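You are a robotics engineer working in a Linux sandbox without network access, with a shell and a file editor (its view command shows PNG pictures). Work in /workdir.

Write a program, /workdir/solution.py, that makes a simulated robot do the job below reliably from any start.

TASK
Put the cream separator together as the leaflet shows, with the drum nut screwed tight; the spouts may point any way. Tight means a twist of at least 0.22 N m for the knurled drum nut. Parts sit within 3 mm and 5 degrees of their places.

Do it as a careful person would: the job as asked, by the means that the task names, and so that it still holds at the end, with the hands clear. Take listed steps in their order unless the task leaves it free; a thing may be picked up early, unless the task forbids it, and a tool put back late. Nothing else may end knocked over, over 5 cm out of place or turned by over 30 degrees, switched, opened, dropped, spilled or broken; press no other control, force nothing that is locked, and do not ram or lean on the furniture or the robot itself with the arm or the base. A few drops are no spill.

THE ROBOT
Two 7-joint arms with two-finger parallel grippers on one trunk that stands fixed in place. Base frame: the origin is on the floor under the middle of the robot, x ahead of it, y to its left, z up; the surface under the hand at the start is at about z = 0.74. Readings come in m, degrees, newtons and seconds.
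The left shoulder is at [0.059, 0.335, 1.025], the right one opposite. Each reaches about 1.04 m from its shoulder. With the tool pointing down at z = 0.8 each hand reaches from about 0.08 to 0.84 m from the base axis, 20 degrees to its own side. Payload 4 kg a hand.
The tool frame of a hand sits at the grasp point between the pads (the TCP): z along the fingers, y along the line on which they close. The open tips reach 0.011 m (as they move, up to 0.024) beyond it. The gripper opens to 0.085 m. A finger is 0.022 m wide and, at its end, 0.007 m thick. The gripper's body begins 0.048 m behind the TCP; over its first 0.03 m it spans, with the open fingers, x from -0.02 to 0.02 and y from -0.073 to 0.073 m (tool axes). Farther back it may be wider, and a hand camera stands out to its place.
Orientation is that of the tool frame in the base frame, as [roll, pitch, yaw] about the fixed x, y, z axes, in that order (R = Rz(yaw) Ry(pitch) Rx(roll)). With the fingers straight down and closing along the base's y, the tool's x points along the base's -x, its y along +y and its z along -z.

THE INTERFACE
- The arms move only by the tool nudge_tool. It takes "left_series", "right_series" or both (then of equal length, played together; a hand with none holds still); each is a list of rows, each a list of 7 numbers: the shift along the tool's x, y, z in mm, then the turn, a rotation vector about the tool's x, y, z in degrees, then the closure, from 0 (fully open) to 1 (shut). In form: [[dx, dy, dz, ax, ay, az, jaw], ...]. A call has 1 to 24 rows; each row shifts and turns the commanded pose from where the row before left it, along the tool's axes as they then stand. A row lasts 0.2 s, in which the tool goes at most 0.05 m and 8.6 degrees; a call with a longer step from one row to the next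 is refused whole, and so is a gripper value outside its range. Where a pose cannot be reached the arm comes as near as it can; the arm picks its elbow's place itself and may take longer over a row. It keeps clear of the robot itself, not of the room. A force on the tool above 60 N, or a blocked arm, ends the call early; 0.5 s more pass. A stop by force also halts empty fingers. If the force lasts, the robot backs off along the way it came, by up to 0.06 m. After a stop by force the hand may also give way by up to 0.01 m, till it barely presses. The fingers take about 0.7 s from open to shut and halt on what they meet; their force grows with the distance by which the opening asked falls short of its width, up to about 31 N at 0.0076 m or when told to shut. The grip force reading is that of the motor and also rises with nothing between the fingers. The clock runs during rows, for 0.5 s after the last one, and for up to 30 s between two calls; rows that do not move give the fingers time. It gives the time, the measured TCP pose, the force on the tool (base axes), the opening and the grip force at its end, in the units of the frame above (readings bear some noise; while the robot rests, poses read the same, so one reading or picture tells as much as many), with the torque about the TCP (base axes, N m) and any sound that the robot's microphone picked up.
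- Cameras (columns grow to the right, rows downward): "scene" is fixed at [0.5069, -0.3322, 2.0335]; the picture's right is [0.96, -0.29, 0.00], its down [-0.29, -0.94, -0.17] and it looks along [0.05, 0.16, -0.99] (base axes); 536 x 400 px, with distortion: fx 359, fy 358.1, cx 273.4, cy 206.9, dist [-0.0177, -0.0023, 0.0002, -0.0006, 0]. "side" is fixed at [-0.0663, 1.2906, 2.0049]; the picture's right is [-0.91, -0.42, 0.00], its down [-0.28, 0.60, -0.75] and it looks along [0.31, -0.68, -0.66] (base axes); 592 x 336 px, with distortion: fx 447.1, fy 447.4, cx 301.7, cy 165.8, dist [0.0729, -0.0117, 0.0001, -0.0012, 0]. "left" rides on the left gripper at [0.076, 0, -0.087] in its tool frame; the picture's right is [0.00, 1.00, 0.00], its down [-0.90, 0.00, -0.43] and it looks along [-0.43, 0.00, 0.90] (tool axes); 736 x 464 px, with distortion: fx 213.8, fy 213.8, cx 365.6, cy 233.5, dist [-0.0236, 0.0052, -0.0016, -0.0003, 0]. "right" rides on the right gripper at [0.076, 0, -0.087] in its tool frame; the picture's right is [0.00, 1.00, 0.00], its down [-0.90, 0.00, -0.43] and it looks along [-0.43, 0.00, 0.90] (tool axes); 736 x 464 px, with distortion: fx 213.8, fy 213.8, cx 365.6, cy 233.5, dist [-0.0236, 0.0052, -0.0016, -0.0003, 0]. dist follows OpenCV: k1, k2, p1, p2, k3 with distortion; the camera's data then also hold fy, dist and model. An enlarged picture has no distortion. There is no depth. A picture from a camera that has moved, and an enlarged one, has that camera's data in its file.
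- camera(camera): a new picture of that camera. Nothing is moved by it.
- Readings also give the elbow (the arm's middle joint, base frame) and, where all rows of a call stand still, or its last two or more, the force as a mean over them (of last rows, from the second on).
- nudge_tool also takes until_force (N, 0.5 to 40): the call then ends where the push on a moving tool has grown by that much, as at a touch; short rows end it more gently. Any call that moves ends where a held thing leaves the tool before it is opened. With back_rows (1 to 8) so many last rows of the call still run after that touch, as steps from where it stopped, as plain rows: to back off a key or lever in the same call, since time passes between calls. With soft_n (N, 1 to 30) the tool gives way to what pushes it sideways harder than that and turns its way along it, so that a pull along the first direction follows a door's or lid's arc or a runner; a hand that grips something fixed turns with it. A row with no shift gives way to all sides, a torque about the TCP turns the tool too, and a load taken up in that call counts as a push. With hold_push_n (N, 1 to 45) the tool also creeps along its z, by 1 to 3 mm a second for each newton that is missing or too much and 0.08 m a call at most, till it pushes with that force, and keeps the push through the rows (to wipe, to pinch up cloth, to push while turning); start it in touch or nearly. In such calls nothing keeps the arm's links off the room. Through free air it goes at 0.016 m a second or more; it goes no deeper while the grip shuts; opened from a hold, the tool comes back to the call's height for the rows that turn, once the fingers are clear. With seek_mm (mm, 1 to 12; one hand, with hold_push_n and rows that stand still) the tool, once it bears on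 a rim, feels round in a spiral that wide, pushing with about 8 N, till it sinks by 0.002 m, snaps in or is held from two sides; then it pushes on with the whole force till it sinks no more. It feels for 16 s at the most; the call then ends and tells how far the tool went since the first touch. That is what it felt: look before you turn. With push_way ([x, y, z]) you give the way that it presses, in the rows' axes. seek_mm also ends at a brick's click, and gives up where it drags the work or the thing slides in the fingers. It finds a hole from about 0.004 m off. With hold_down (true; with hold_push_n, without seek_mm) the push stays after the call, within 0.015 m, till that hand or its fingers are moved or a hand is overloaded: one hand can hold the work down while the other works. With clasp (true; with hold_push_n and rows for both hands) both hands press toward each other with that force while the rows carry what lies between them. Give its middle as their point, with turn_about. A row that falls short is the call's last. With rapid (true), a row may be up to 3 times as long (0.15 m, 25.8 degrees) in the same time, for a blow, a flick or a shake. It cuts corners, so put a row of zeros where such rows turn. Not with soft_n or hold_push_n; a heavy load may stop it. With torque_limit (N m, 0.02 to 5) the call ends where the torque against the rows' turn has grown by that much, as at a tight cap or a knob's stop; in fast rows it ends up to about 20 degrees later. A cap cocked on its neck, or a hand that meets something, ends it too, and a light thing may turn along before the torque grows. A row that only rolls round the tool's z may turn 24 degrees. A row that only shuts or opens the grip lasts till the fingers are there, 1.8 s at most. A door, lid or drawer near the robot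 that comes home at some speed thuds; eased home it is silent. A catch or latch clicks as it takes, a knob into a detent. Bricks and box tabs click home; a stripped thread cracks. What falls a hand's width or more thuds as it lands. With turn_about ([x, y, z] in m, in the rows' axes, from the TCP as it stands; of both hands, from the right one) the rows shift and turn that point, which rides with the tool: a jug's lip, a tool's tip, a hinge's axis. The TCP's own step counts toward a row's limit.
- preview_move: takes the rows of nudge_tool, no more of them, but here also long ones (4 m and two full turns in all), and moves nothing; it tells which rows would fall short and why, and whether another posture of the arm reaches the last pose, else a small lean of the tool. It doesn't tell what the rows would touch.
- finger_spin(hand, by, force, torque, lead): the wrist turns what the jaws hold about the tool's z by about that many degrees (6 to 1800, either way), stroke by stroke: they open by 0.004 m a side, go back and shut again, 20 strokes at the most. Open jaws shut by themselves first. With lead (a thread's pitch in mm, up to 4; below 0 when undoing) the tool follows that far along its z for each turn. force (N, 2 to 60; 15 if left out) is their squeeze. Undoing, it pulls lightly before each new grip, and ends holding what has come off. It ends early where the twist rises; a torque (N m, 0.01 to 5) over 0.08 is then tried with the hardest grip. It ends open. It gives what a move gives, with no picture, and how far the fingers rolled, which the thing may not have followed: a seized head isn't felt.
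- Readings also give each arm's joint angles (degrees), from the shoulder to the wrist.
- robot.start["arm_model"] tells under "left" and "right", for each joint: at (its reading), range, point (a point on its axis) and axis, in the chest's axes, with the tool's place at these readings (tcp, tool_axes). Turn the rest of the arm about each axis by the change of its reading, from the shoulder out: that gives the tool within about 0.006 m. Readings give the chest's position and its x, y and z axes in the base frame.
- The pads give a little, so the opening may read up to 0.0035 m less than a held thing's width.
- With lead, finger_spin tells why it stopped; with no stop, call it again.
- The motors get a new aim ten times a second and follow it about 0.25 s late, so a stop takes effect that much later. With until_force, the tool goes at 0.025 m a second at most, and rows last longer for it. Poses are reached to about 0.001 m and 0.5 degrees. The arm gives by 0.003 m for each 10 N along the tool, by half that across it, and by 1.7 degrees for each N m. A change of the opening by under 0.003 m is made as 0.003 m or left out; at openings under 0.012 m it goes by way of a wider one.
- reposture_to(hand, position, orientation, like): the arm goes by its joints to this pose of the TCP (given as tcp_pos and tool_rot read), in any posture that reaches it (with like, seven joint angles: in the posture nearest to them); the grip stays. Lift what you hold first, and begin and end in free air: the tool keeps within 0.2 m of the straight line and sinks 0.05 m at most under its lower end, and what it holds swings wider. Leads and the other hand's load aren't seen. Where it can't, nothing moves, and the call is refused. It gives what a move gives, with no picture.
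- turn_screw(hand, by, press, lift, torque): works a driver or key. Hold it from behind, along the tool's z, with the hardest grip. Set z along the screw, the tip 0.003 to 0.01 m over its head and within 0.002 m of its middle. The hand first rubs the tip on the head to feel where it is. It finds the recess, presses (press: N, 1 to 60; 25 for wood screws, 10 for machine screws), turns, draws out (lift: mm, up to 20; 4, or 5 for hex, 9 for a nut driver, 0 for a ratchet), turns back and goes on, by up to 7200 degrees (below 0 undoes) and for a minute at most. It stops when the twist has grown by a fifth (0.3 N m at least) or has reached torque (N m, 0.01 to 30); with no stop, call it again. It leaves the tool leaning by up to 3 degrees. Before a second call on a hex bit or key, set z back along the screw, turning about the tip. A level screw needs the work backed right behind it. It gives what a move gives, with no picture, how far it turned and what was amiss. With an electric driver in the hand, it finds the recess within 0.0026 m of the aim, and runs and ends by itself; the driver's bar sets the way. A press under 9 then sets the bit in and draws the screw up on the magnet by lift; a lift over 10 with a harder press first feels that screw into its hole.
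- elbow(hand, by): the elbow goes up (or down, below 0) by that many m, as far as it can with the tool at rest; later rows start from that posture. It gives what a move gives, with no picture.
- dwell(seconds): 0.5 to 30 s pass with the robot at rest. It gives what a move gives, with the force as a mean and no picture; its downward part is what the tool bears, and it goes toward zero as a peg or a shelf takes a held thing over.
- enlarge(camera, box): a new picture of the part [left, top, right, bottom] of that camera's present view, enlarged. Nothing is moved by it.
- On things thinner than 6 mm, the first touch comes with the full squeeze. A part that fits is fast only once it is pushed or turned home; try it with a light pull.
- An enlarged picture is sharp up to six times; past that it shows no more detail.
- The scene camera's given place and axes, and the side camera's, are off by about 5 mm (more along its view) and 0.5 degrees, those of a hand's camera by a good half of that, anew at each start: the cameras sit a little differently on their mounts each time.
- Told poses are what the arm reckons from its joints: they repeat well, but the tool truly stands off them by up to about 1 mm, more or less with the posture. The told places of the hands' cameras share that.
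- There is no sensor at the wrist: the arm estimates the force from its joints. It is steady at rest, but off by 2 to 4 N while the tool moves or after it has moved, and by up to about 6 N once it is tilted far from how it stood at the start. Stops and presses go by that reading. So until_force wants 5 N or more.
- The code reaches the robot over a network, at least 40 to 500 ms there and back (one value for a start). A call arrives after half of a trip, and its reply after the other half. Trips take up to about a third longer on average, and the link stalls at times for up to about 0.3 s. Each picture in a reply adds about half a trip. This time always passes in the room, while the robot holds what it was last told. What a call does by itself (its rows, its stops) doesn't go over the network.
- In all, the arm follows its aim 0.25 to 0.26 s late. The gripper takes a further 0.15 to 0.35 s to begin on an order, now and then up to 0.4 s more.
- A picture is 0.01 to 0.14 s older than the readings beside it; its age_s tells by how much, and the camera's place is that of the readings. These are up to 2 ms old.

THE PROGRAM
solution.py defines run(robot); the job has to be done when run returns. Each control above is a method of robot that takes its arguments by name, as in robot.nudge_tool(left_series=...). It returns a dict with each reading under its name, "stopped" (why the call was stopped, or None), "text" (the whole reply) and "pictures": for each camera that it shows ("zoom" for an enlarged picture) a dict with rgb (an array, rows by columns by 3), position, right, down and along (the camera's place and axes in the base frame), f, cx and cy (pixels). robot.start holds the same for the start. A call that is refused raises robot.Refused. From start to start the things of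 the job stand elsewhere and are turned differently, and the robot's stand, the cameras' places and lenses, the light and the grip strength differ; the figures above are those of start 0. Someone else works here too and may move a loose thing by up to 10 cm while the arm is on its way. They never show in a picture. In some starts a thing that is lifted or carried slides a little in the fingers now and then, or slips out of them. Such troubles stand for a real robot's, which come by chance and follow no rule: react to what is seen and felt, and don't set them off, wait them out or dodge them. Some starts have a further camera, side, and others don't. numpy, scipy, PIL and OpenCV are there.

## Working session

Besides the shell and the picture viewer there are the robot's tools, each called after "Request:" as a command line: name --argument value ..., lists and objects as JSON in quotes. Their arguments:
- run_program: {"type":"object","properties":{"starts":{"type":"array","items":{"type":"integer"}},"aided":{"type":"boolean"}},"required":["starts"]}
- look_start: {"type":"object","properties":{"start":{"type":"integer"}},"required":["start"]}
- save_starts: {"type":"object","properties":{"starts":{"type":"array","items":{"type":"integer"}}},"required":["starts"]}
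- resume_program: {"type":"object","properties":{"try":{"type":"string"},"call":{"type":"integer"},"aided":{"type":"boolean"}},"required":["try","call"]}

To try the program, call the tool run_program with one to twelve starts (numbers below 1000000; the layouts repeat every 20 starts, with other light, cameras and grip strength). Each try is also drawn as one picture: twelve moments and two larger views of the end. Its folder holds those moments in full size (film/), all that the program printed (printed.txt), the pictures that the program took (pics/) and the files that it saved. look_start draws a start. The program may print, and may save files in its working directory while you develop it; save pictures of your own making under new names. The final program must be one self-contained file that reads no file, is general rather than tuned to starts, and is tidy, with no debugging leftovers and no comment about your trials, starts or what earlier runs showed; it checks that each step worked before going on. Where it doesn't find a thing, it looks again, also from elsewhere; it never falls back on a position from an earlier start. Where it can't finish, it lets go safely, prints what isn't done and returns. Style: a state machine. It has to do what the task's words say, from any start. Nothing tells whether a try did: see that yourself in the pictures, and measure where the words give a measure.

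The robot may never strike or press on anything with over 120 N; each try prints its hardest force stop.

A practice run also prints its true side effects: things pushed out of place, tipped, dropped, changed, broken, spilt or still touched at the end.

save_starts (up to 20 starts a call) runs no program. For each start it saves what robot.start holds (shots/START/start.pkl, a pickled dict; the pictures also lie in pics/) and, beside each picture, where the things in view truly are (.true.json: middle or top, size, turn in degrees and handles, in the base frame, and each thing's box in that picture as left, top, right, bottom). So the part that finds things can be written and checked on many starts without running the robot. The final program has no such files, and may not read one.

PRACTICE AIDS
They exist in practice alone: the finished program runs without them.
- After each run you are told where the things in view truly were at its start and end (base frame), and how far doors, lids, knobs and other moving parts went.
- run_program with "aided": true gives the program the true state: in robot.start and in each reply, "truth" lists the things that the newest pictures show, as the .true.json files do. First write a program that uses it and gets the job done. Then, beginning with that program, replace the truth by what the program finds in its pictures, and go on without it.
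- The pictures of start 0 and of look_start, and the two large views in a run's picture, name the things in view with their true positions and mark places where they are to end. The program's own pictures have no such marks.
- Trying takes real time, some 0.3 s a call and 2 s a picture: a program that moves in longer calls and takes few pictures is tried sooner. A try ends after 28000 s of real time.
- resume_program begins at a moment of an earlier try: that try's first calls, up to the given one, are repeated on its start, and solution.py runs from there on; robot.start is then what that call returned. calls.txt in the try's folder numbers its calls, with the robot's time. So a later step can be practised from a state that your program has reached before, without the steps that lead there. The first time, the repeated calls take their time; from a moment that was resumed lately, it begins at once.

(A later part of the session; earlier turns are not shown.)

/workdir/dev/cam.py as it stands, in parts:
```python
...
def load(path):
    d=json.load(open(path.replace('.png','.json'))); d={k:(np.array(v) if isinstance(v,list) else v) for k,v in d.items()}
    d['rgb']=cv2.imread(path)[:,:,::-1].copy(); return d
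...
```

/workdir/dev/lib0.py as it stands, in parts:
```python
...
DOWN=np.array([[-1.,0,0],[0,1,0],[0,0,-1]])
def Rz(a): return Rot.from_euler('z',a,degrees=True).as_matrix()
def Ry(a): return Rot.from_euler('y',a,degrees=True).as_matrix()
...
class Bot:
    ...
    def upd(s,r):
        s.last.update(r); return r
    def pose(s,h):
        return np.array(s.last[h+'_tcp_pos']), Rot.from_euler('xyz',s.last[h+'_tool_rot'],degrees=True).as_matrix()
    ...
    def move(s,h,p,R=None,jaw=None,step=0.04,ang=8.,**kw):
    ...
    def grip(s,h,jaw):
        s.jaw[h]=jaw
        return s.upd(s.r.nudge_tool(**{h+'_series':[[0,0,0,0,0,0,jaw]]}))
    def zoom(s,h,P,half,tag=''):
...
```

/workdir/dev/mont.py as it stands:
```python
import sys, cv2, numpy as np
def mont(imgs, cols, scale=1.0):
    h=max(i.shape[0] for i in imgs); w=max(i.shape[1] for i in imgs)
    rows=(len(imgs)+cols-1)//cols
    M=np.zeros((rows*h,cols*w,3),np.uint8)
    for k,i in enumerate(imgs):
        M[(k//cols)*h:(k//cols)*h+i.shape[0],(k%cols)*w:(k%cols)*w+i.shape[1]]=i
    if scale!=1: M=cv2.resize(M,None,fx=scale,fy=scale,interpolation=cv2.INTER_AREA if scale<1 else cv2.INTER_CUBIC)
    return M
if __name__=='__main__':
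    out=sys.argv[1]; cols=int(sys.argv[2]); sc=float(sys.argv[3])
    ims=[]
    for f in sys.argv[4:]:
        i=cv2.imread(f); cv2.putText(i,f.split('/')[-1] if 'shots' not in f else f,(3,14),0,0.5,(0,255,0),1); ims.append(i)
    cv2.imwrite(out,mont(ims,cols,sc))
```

View /workdir/dev/m1.png

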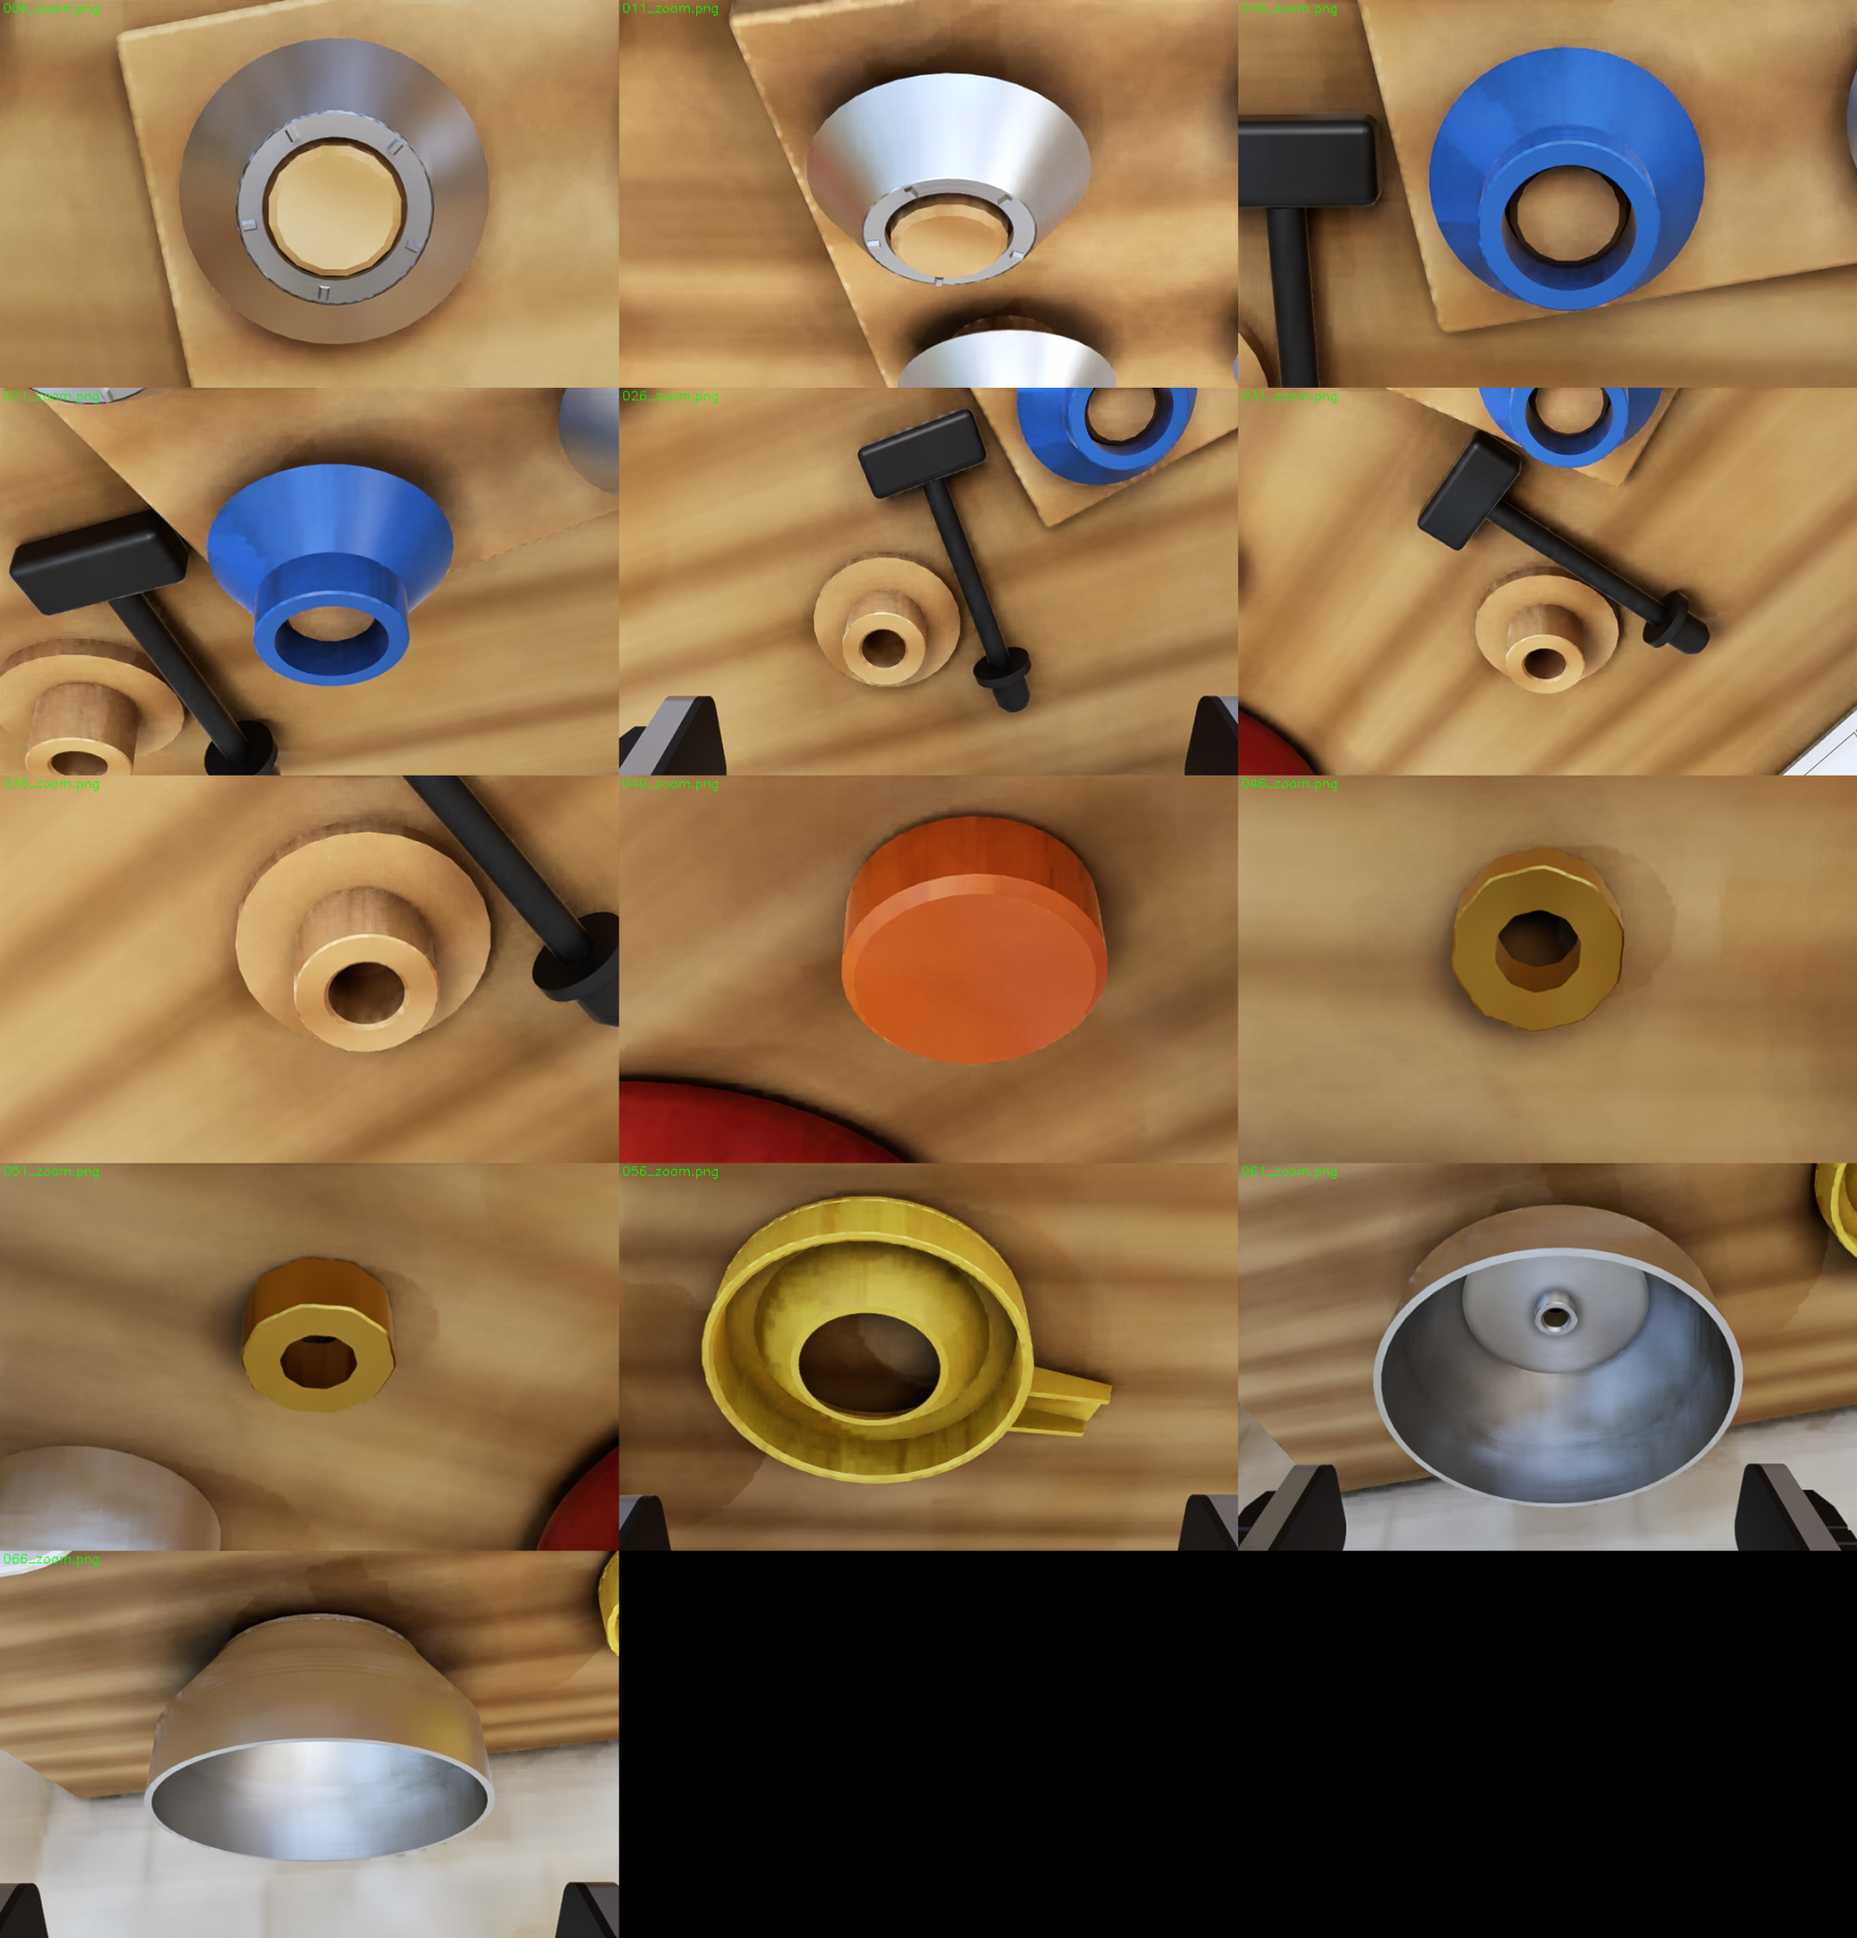

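```bash
cd /workdir; python3 - <<'E'
import pickle, numpy as np
from scipy.spatial.transform import Rotation as Rot
np.set_printoptions(precision=4,suppress=True,linewidth=200)
for s in range(0,20,2):
    st=pickle.load(open(f'shots/{s}/start.pkl','rb'))
    for h in ['left','right'][:1 if s>2 else 2]:
        p=st['pictures'][h]; R=Rot.from_euler('xyz',st[h+'_tool_rot'],degrees=True).as_matrix()
        print(s,h,p['rgb'].shape,p['f'],p['fy'],p['cx'],p['cy'],p['dist'],R.T@(p['position']-st[h+'_tcp_pos']),R.T@p['along'])
# canonical chain at zero angles
for s in (0,7):
  st=pickle.load(open(f'shots/{s}/start.pkl','rb'))
  for h in ['left','right']:
    m=st['arm_model'][h]; P=np.array(m['point']); A=np.array(m['axis']); q=np.array(m['at'])
    tcp=np.array(m['tcp']); T=np.array(m['tool_axes'])
    for j in range(7):
        G=Rot.from_rotvec(A[j]/np.linalg.norm(A[j])*np.radians(-q[j])).as_matrix()
        P[j+1:]=(P[j+1:]-P[j])@G.T+P[j]; A[j+1:]=A[j+1:]@G.T; tcp=G@(tcp-P[j])+P[j]; T=T@G.T
    print(h);print(np.c_[P,A]);print(tcp,T.ravel())
E
python3 dev/mont.py dev/m1.png 4 0.66 shots/{1,2,3,4,5,6,7,8,9,11,12,13,14,15,16,17}/pics/000_right.png
```

```text
0 left (464, 736, 3) 213.8 213.8 365.6 233.5 [-0.0236  0.0052 -0.0016 -0.0003  0.    ] [ 0.0766 -0.0003 -0.0865] [-0.4317 -0.0009  0.902 ]
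0 right (464, 736, 3) 213.8 213.8 365.6 233.5 [-0.0236  0.0052 -0.0016 -0.0003  0.    ] [ 0.077  -0.0009 -0.0867] [-0.4309 -0.0014  0.9025]
2 left (464, 736, 3) 213.8 213.8 365.6 233.5 [-0.0236  0.0052 -0.0016 -0.0003  0.    ] [ 0.0767 -0.0004 -0.0868] [-0.4301 -0.003   0.9028]
2 right (464, 736, 3) 213.8 213.8 365.6 233.5 [-0.0236  0.0052 -0.0016 -0.0003  0.    ] [ 0.0772 -0.0002 -0.0867] [-0.43   -0.0022  0.9028]
4 left (464, 736, 3) 213.8 213.8 365.6 233.5 [-0.0236  0.0052 -0.0016 -0.0003  0.    ] [ 0.0761 -0.0005 -0.0864] [-0.4306  0.0019  0.9026]
6 left (464, 736, 3) 213.8 213.8 365.6 233.5 [-0.0236  0.0052 -0.0016 -0.0003  0.    ] [ 0.0761  0.0002 -0.0868] [-0.4309  0.0008  0.9024]
8 left (464, 736, 3) 213.8 213.8 365.6 233.5 [-0.0236  0.0052 -0.0016 -0.0003  0.    ] [ 0.0765 -0.0003 -0.0867] [-0.4305 -0.0012  0.9026]
10 left (464, 736, 3) 213.8 213.8 365.6 233.5 [-0.0236  0.0052 -0.0016 -0.0003  0.    ] [ 0.0766  0.0001 -0.0867] [-0.4299  0.001   0.9028]
12 left (464, 736, 3) 213.8 213.8 365.6 233.5 [-0.0236  0.0052 -0.0016 -0.0003  0.    ] [ 0.076   0.0002 -0.087 ] [-0.4297 -0.0006  0.903 ]
14 left (464, 736, 3) 213.8 213.8 365.6 233.5 [-0.0236  0.0052 -0.0016 -0.0003  0.    ] [ 0.0761  0.0001 -0.0865] [-0.4292 -0.0002  0.9032]
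16 left (464, 736, 3) 213.8 213.8 365.6 233.5 [-0.0236  0.0052 -0.0016 -0.0003  0.    ] [ 0.0764  0.0003 -0.0869] [-0.4285  0.001   0.9036]
18 left (464, 736, 3) 213.8 213.8 365.6 233.5 [-0.0236  0.0052 -0.0016 -0.0003  0.    ] [ 0.0765 -0.0004 -0.0865] [-0.4316 -0.0011  0.9021]
left
[[ 0.06    0.33   -0.1284  0.      0.     -1.    ]
 [ 0.06    0.3354  0.     -0.0001  1.      0.    ]
 [ 0.06    0.3418  0.2104 -0.     -0.      1.    ]
 [ 0.06    0.3354  0.4208  0.      1.      0.0001]
 [ 0.06    0.329   0.6292 -0.0001 -0.      1.    ]
 [ 0.0599  0.3288  0.7351 -0.      1.      0.0001]
 [ 0.0599  0.3286  0.9026  0.0001 -0.0001  1.    ]]
[0.0599 0.3285 1.0446] [-1.      0.      0.0001 -0.     -1.     -0.0001  0.0001 -0.0001  1.    ]
right
[[ 0.06   -0.33   -0.1284  0.      0.      1.    ]
 [ 0.06   -0.3354 -0.     -0.      1.      0.    ]
 [ 0.06   -0.3418  0.2104  0.      0.     -1.    ]
 [ 0.06   -0.3354  0.4207 -0.      1.      0.0001]
 [ 0.06   -0.3291  0.6292  0.0001  0.0001 -1.    ]
 [ 0.06   -0.3288  0.7351 -0.      1.      0.    ]
 [ 0.0599 -0.3286  0.9025  0.0001 -0.     -1.    ]]
[ 0.06   -0.3286  1.0446] [-1.     -0.     -0.      0.     -1.      0.     -0.0001  0.      1.    ]
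left
[[ 0.06    0.33   -0.1284  0.      0.     -1.    ]
 [ 0.06    0.3354  0.     -0.      1.      0.    ]
 [ 0.06    0.3418  0.2103  0.0001  0.0001  1.    ]
 [ 0.06    0.3354  0.4207 -0.      1.     -0.    ]
 [ 0.0601  0.329   0.6291  0.0001 -0.      1.0001]
 [ 0.0601  0.3288  0.7351  0.0001  1.     -0.    ]
 [ 0.06    0.3287  0.9025  0.0001  0.0001  1.    ]]
[0.0601 0.3287 1.0446] [-1.      0.0001  0.0001 -0.0001 -1.      0.0001  0.0001  0.0001  1.    ]
right
[[ 0.06   -0.33   -0.1284  0.      0.      1.    ]
 [ 0.06   -0.3353  0.     -0.0001  1.      0.    ]
 [ 0.06   -0.3418  0.2104  0.     -0.     -1.0001]
 [ 0.06   -0.3354  0.4207  0.      1.     -0.    ]
 [ 0.0599 -0.329   0.6292  0.     -0.0001 -1.    ]
 [ 0.06   -0.3288  0.7351  0.      1.      0.    ]
 [ 0.0599 -0.3287  0.9025  0.     -0.     -1.    ]]
[ 0.0599 -0.3287  1.0446] [-1.  0. -0. -0. -1.  0. -0.  0.  1.]
```

View /workdir/dev/m1.png

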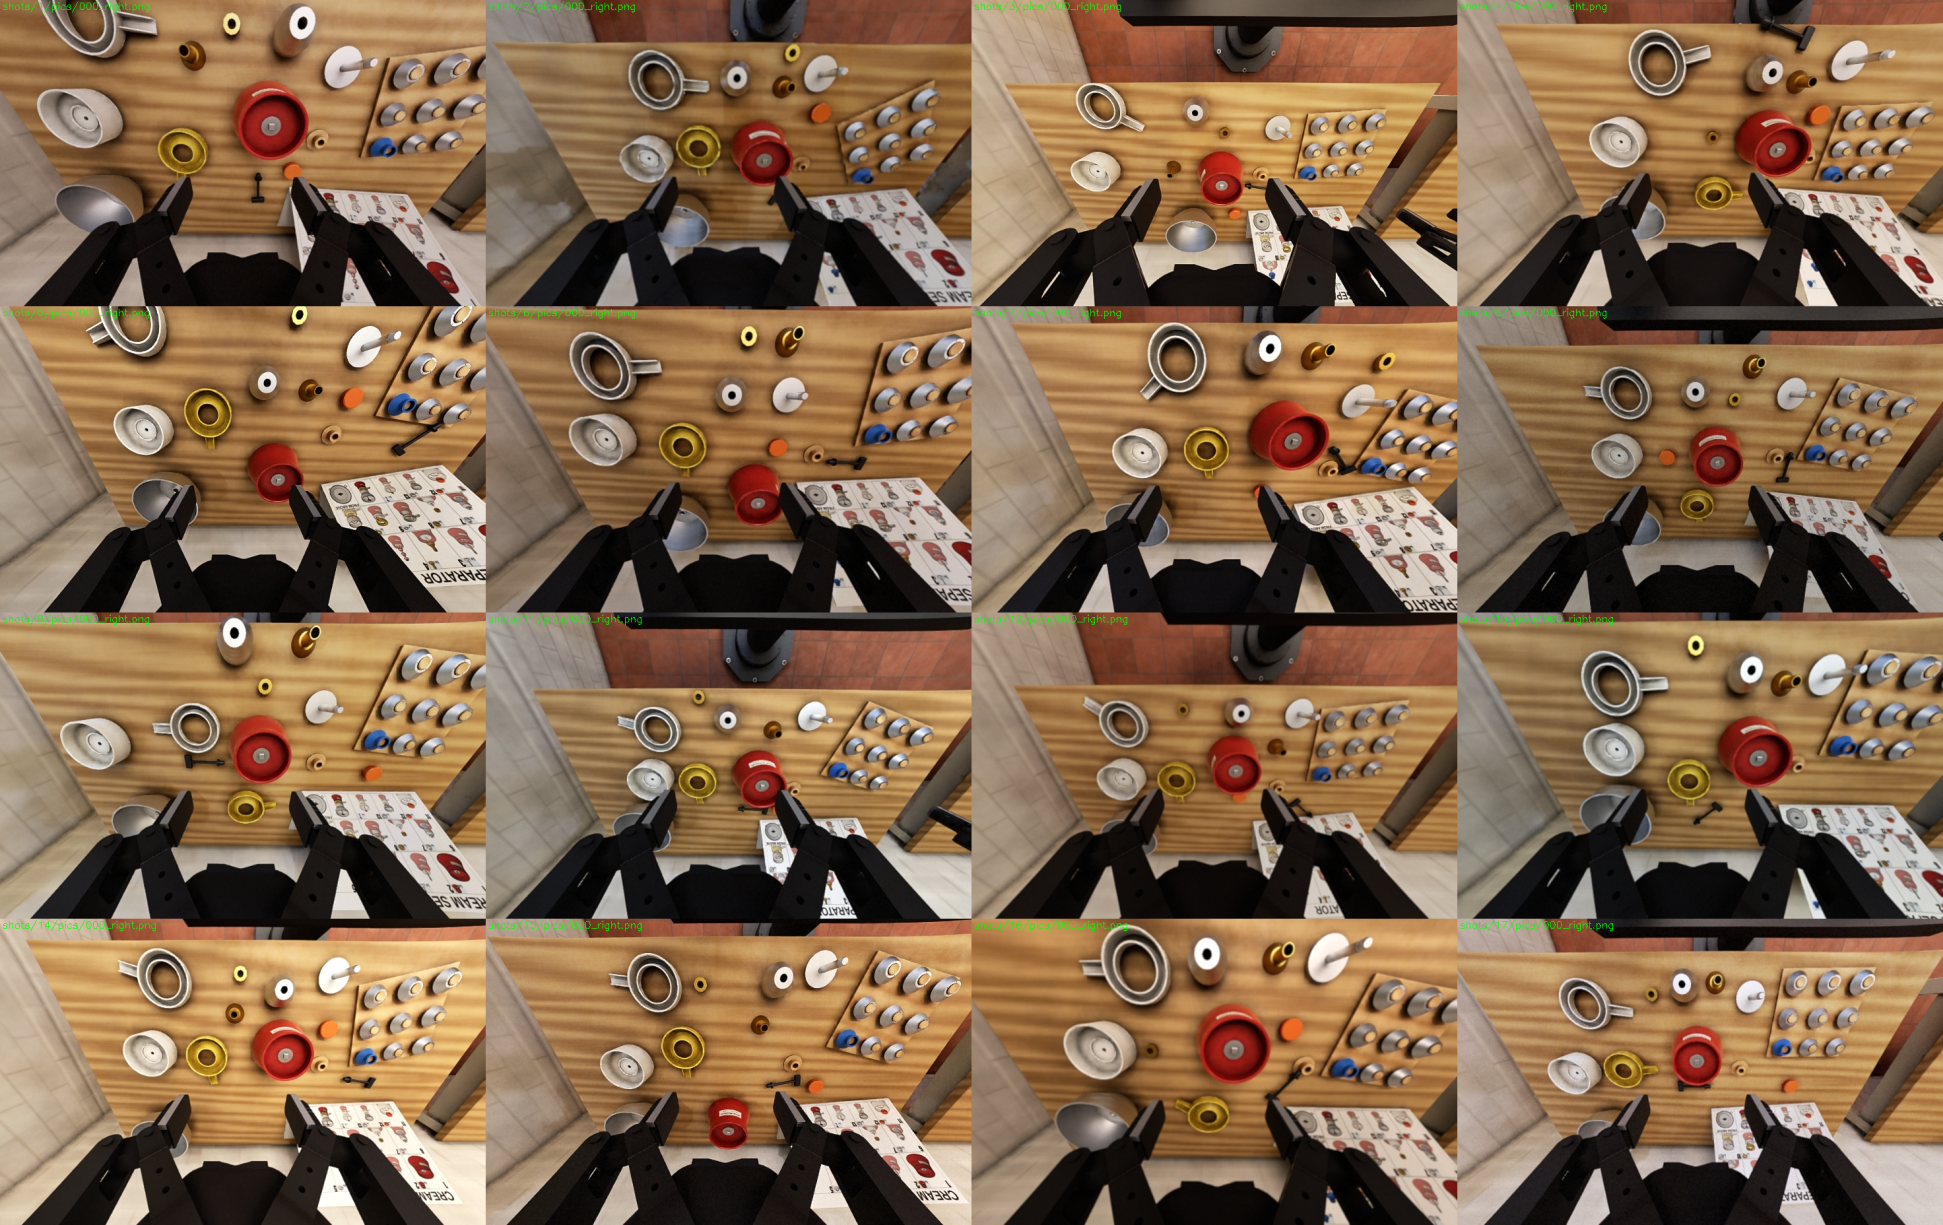

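```bash
cd /workdir; cat >> dev/lib0.py <<'E'
FLIP=np.array([[1.,0,0],[0,-1,0],[0,0,-1]])
class Kin:
    def __init__(s,start,h):
        m=start['arm_model'][h]; s.P=np.array(m['point'])+start['chest position']; s.A=np.array(m['axis']); s.A/=np.linalg.norm(s.A,axis=1)[:,None]
        s.q0=np.array(m['at']); s.tcp=np.array(m['tcp'])+start['chest position']; s.T=np.array(m['tool_axes']); s.rng=np.array(m['range'])
        s.T=Rot.from_matrix(s.T).as_matrix()
    def fk(s,q):
        G=np.eye(3); t=np.zeros(3); P=[];A=[]
        for j in range(7):
            P.append(G@s.P[j]+t); A.append(G@s.A[j])
            Rj=Rot.from_rotvec(s.A[j]*np.radians(q[j]-s.q0[j])).as_matrix()
            t=t+G@(s.P[j]-Rj@s.P[j]); G=G@Rj
        return G@s.tcp+t, G@s.T, np.array(P), np.array(A)
    def ik(s,p,R,q):
        q=np.array(q,float)
        for it in range(150):
            t,T,P,A=s.fk(q)
            e=np.r_[p-t,0.3*Rot.from_matrix(R@T.T).as_rotvec()]
            if np.linalg.norm(e)<1e-4: break
            J=np.r_[np.cross(A,t-P).T,0.3*A.T]
            d=J.T@np.linalg.solve(J@J.T+1e-3*np.eye(6),e)
            d*=min(1,0.3/np.abs(d).max())
            q=np.clip(q+np.degrees(d),s.rng[:,0]+3,s.rng[:,1]-3)
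        return q,np.linalg.norm(e)
E
python3 - <<'E'
import sys,pickle; sys.path.insert(0,'dev')
from lib0 import *
np.set_printoptions(precision=4,suppress=True,linewidth=200)
st=pickle.load(open('shots/10/start.pkl','rb'))
for l in pickle.load(open('runs/004_start10/log.pkl','rb')):
    print(l['R'].T@(l['pic']['position']-l['p']), l['R'].T@l['pic']['along'],l['pic']['age_s'])
k=Kin(st,'left')
print(k.fk([-30.0, 13.4, -34.8, 83.7, 7.5, 85.2, 175.4])[:2])
k=Kin(st,'right')
print(k.fk([-54.8, 83.5, -116.4, 102.8, 112.7, 95.3, 121.9])[:2])
k=Kin(st,'left')
R=Rz(-60)@Ry(-90)@DOWN
for q in ([-30,40,-30,90,0,-30,-60],[-30,40,-30,90,180,30,0],[-30,40,-30,90,90,30,60],[-30,40,-30,90,-90,30,-120]):
    print(k.ik(np.array([0.42,0.08,0.98]),R,q))
E
```

```text
[ 0.0764  0.0003 -0.0866] [-0.4313 -0.0005  0.9022] 0.046
[ 0.0765  0.0006 -0.0867] [-0.4312  0.0003  0.9024] 0.054
[ 0.0761  0.0008 -0.0857] [-0.4288  0.0002  0.9035] 0.044
[ 0.0765 -0.0001 -0.087 ] [-0.4296  0.0014  0.9031] 0.033
[ 0.0768 -0.0001 -0.0863] [-0.4307 -0.0005  0.9024] 0.041
[ 0.0767 -0.     -0.0867] [-0.4293  0.0002  0.9032] 0.034
[ 0.0769  0.0005 -0.0862] [-0.4277 -0.0004  0.9039] 0.027
[ 0.0763  0.0003 -0.0872] [-0.4293  0.0004  0.9032] 0.03
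[ 0.0769  0.0005 -0.0866] [-0.4318  0.0011  0.902 ] 0.034
[ 0.0765  0.0007 -0.0873] [-0.4308 -0.0002  0.9025] 0.056
[ 0.0769  0.0006 -0.0869] [-0.4308  0.0005  0.9025] 0.04
[ 0.077   0.0008 -0.087 ] [-0.4309 -0.0007  0.9024] 0.04
[ 0.077   0.0005 -0.0872] [-0.4286  0.0004  0.9035] 0.025
(array([0.4502, 0.3495, 1.1004]), array([[-1.    ,  0.0016,  0.0028],
       [ 0.0016,  1.    , -0.0023],
       [-0.0028, -0.0022, -1.    ]]))
(array([ 0.6503, -0.5037,  0.9712]), array([[-0.7483,  0.2621,  0.6094],
       [ 0.2046,  0.965 , -0.1638],
       [-0.631 ,  0.0021, -0.7758]]))
(array([-50.9672,  93.9692, -73.3332, 142.    ,  22.1484, -40.0459, -97.5342]), np.float64(0.08649391096806856))
(array([-154.3121, -123.    ,  -49.7885,  142.    ,  105.7445,  114.    , -172.    ]), np.float64(0.16152397755588668))
(array([ 24.962 , 123.    , 141.3827, 142.    , 111.4097, 114.    , 172.    ]), np.float64(0.1481319218194667))
(array([ -29.4856,   62.0062,  -32.7911,  142.    , -119.6153,   74.6189,   36.4386]), np.float64(0.07485652134571173))
```

```bash
cd /workdir; python3 - <<'E'
import sys,pickle; sys.path.insert(0,'dev')
from lib0 import *
np.set_printoptions(precision=4,suppress=True,linewidth=200)
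st=pickle.load(open('shots/10/start.pkl','rb'))
k=Kin(st,'left')
R=Rz(-90)@Ry(-90)@DOWN
print(R)
for q in ([-30,40,-30,90,0,-30,-60],[-30,40,-30,90,90,90,60],[-30,40,-30,90,-90,90,-120],[-30,40,-30,90,-90,90,60],[-30,40,-30,90,90,-90,-120]):
    print(k.ik(np.array([0.53,0.0,1.0]),R,q))
k=Kin(st,'right')
print(k.ik(np.array([0.53,-0.15,1.0]),FLIP,[-22,38,-30,78,20,89,-40]))
E
cat dev/lib0.py > solution.py; cat >> solution.py <<'E'
def jaw(w): return float(np.clip(1-w/0.085,0,1))
def run(robot):
    b=Bot(robot)
    f=open('out.txt','w')
    def P(*a): print(*a,file=f); f.flush()
    kl=Kin(robot.start,'left'); kr=Kin(robot.start,'right')
    def rep(h,p,R,q):
        k=kl if h=='left' else kr
        q,e=k.ik(np.array(p),R,q)
        r=b.upd(robot.reposture_to(hand=h,position=list(p),orientation=[float(x) for x in Rot.from_matrix(R).as_euler('xyz',degrees=True)],like=[float(x) for x in q]))
        P(h,q,e,r[h+'_joint angles'],r['t'])
    b.move('right',[0.5,-0.3,1.1],DOWN)
    rep('right',[0.5,-0.3,1.1],FLIP,[-22,38,-30,78,20,89,-40])
    RL=Rz(-90)@Ry(-90)@DOWN
    rep('left',[0.53,0.2,1.05],RL,[-30,40,-30,90,-90,90,60])
    for w in (0.07,0.05,0.03,0.02,0.01,0.0,0.085):
        r=b.grip('right',jaw(w)); P('w',w,r['right_grip_width'],r['right_grasp_force'],r['t'])
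    for i in range(3):
        r=b.upd(robot.dwell(seconds=0.5)); P(r['right_tcp_pos'],r['right_tool_rot'],r['right_wrist_force'],r['right_torque'])
    r=robot.camera(camera='right'); P(r['text'],r['pictures']['right']['position'])
    def show(tag,g,yaw,w,low,half,off=(0,0)):
        R=Rz(yaw)@FLIP
        b.move('right',[g[0],g[1],1.0],R,jaw=jaw(w))
        b.move('right',[g[0],g[1],g[2]+0.06],R)
        b.move('right',g,R,step=0.02)
        r=b.grip('right',1.0); P(tag,'grip',r['right_grip_width'],r['right_grasp_force'],r['right_wrist_force'])
        b.move('right',[g[0],g[1],g[2]+0.03],R,step=0.01)
        b.move('right',[g[0],g[1],1.0],R)
        r=b.upd(robot.dwell(seconds=0.5)); P('  held',r['right_grip_width'],r['right_wrist_force'],r['right_torque'])
        off=np.array([off[0],off[1],0])
        b.zoom('right',b.pose('right')[0]+off+[0,0,-low/2],half*1.2,tag+' own')
        b.move('right',np.array([0.53,-0.15,1.0])-off,R)
        b.move('left',[0.53,0.0,1.0],RL)
        for dz in (0,0.15):
            c=np.array([0.53,-0.15,0.924+dz])
            b.move('right',c-off+[0,0,low],R)
            b.zoom('left',c+[0,0,half*0.4*(dz==0)],half*(1 if dz==0 else 0.8),tag)
        b.move('left',[0.53,0.2,1.05],RL)
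        b.move('right',[g[0],g[1],1.0],R)
        b.move('right',[g[0],g[1],g[2]+0.03],R)
        b.move('right',[g[0],g[1],g[2]+0.001],R,step=0.005)
        b.grip('right',jaw(w))
        b.move('right',[g[0],g[1],1.0],R)
    show('dbase',[0.445,-0.035,0.82],0,0.04,0.08,0.06)
    show('dist',[0.451,-0.217,0.797],0,0.045,0.057,0.04)
    show('disc',[0.49,0.072,0.778],0,0.072,0.015,0.03)
    show('nut',[0.605,-0.375,0.768],0,0.05,0.028,0.02)
    show('hood',[0.696,-0.409,0.785],0,0.085,0.045,0.045)
    show('white',[0.462-0.0625,-0.42,0.782],-90,0.016,0.042,0.06,(0.0625,0))
    show('chamber',[0.663-0.0625,-0.639,0.805],-90,0.025,0.065,0.06,(0.0625,0))
    pickle.dump(b.log,open('log.pkl','wb'))
E
```

```text
[[-0.  1.  0.]
 [ 0.  0. -1.]
 [-1.  0. -0.]]
(array([-36.7425,  91.4356, -84.7918, 100.2518,  -7.1878,  26.7258, -79.3175]), np.float64(2.3650951385495252e-05))
(array([-36.719 ,  91.1367, -84.565 , 100.2071, 172.    , -26.8051, 101.2925]), np.float64(5.4482977552070336e-05))
(array([-14.1964,  56.0583, -26.015 , 101.1237, -81.3148,  70.3076, -27.0378]), np.float64(8.573149079949661e-05))
(array([-12.3857,  55.2805, -23.046 , 101.2221, -82.7135,  72.5216, -26.6864]), np.float64(1.589099017291852e-05))
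(array([  -2.2647,   52.6108,   -7.0969,  102.2264,   90.1767,  -83.905 , -172.    ]), np.float64(0.1742354576126334))
(array([ -2.4819,  34.4775, -41.5316,  76.0761,  22.557 ,  77.7597, -38.7038]), np.float64(1.847723107080624e-05))
```

```bash
cd /workdir; sed -i "s/\[0.53,0.2,1.05\]/[0.53,0.27,1.05]/g; s/\[-30,40,-30,90,-90,90,60\]/[-14,56,-26,101,-81,70,-27]/" solution.py
```

```text
(no output)
```

Request:
run_program --starts '[10]'

```text
start 10: the program ran to its end; ended at 279 s after 154 calls; force stops 0; side effects: none; picture: runs/005_start10/film.png
truly, at the start (base frame, m): separator motor base middle [0.629, -0.207, 0.796], turned -95.0 degrees; drum base middle [0.445, -0.035, 0.787], turned -167.0 degrees; brass distributor middle [0.451, -0.217, 0.768], turned -155.0 degrees; cone disc middle [0.457, 0.245, 0.771], turned -79.0 degrees; cone disc middle [0.474, 0.158, 0.771], turned -79.0 degrees; cone disc middle [0.49, 0.072, 0.771], turned -79.0 degrees; cone disc middle [0.544, 0.261, 0.771], turned -79.0 degrees; cone disc middle [0.56, 0.174, 0.771], turned -79.0 degrees; cone disc middle [0.576, 0.088, 0.771], turned -79.0 degrees; cone disc middle [0.63, 0.277, 0.771], turned -79.0 degrees; cone disc middle [0.647, 0.191, 0.771], turned -79.0 degrees; blue parting cone middle [0.663, 0.104, 0.776], turned -79.0 degrees; drum hood middle [0.696, -0.409, 0.774], turned -69.0 degrees; white skim spout middle [0.462, -0.42, 0.756], turned 0.0 degrees; yellow cream spout middle [0.891, -0.319, 0.756], turned 157.0 degrees; float chamber middle [0.663, -0.639, 0.774], turned 65.0 degrees
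truly, at the end (base frame, m): separator motor base middle [0.629, -0.207, 0.796], turned -95.0 degrees; drum base middle [0.444, -0.036, 0.787], turned -167.0 degrees; brass distributor middle [0.451, -0.218, 0.768], turned -157.0 degrees; cone disc middle [0.457, 0.245, 0.771], turned -79.0 degrees; cone disc middle [0.474, 0.158, 0.771], turned -79.0 degrees; cone disc middle [0.49, 0.071, 0.771], turned -79.0 degrees; cone disc middle [0.544, 0.261, 0.771], turned -79.0 degrees; cone disc middle [0.56, 0.174, 0.771], turned -79.0 degrees; cone disc middle [0.576, 0.088, 0.771], turned -79.0 degrees; cone disc middle [0.63, 0.277, 0.771], turned -79.0 degrees; cone disc middle [0.647, 0.191, 0.771], turned -79.0 degrees; blue parting cone middle [0.663, 0.104, 0.776], turned -79.0 degrees; drum hood middle [0.696, -0.408, 0.774], turned -69.0 degrees; white skim spout middle [0.466, -0.417, 0.756], turned 1.0 degrees; yellow cream spout middle [0.891, -0.319, 0.756], turned 157.0 degrees; float chamber middle [0.662, -0.639, 0.774], turned 64.0 degrees
```

```bash
cd /workdir; d=$(ls -d runs/* | tail -1); cat $d/out.txt;  python3 dev/mont.py dev/m1.png 3 0.8 $(ls $d/pics/*_zoom.png | head -12); python3 dev/mont.py dev/m2.png 3 0.8 $(ls $d/pics/*_zoom.png | tail -n +13)
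```

```text
right [-24.09982413  22.92261915 -43.87016963  74.23746177  15.65222486
  88.9205535  -17.73917973] 8.534646979638388e-06 [-22.3, 22.2, -40.5, 74.2, 14.1, 88.7, -16.2] 10.1
left [-38.66252111  52.95976893 -18.21989376  87.84209459 -60.04964772
  97.52249406 -42.14146055] 2.9742656674571512e-05 [-38.0, 53.0, -17.2, 87.6, -60.6, 98.4, -41.7] 20.5
w 0.07 0.0703 0.0 21.9
w 0.05 0.0504 0.2 23.4
w 0.03 0.0305 0.0 24.8
w 0.02 0.0204 0.1 26.1
w 0.01 0.0104 0.1 27.3
w 0.0 0.0 22.9 28.6
w 0.085 0.0848 0.0 30.6
[0.4999, -0.3001, 1.1003] [180.0, 0.1, -0.2] [-0.3, 0.4, 0.2] [-0.12, 0.11, 0.0]
[0.4999, -0.3001, 1.1003] [180.0, 0.1, -0.2] [-0.2, 0.4, 0.2] [-0.14, 0.13, 0.01]
[0.4999, -0.3001, 1.1003] [180.0, 0.1, -0.2] [-0.2, 0.3, 0.1] [-0.12, 0.12, -0.01]
taken [ 0.5755 -0.3     1.1868]
dbase grip 0.0157 30.9 [0.5, -0.7, 1.0]
  held 0.0157 [1.3, 0.3, -3.5] [-0.14, 0.26, -0.19]
dist grip 0.0224 30.7 [0.3, 0.3, 0.6]
  held 0.0224 [0.1, 0.7, -0.8] [-0.15, 0.12, -0.19]
disc grip 0.0568 30.7 [0.3, -1.1, 0.7]
  held 0.0568 [0.5, -1.4, 0.2] [0.26, 0.1, 0.02]
nut grip 0.0336 30.7 [1.2, -0.2, 0.4]
  held 0.0336 [-0.6, 0.8, -0.6] [-0.21, -0.01, -0.08]
hood grip 0.0748 30.8 [-0.3, 0.5, 0.7]
  held 0.0748 [-0.5, 0.4, -0.8] [-0.01, -0.01, 0.03]
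white grip 0.0 22.7 [0.4, 0.0, 0.4]
  held 0.0 [0.2, -0.5, -0.3] [-0.03, 0.16, -0.13]
chamber grip 0.0048 28.4 [-0.1, 0.7, 0.4]
  held 0.0048 [0.1, -0.1, 0.1] [0.01, 0.06, -0.08]
```

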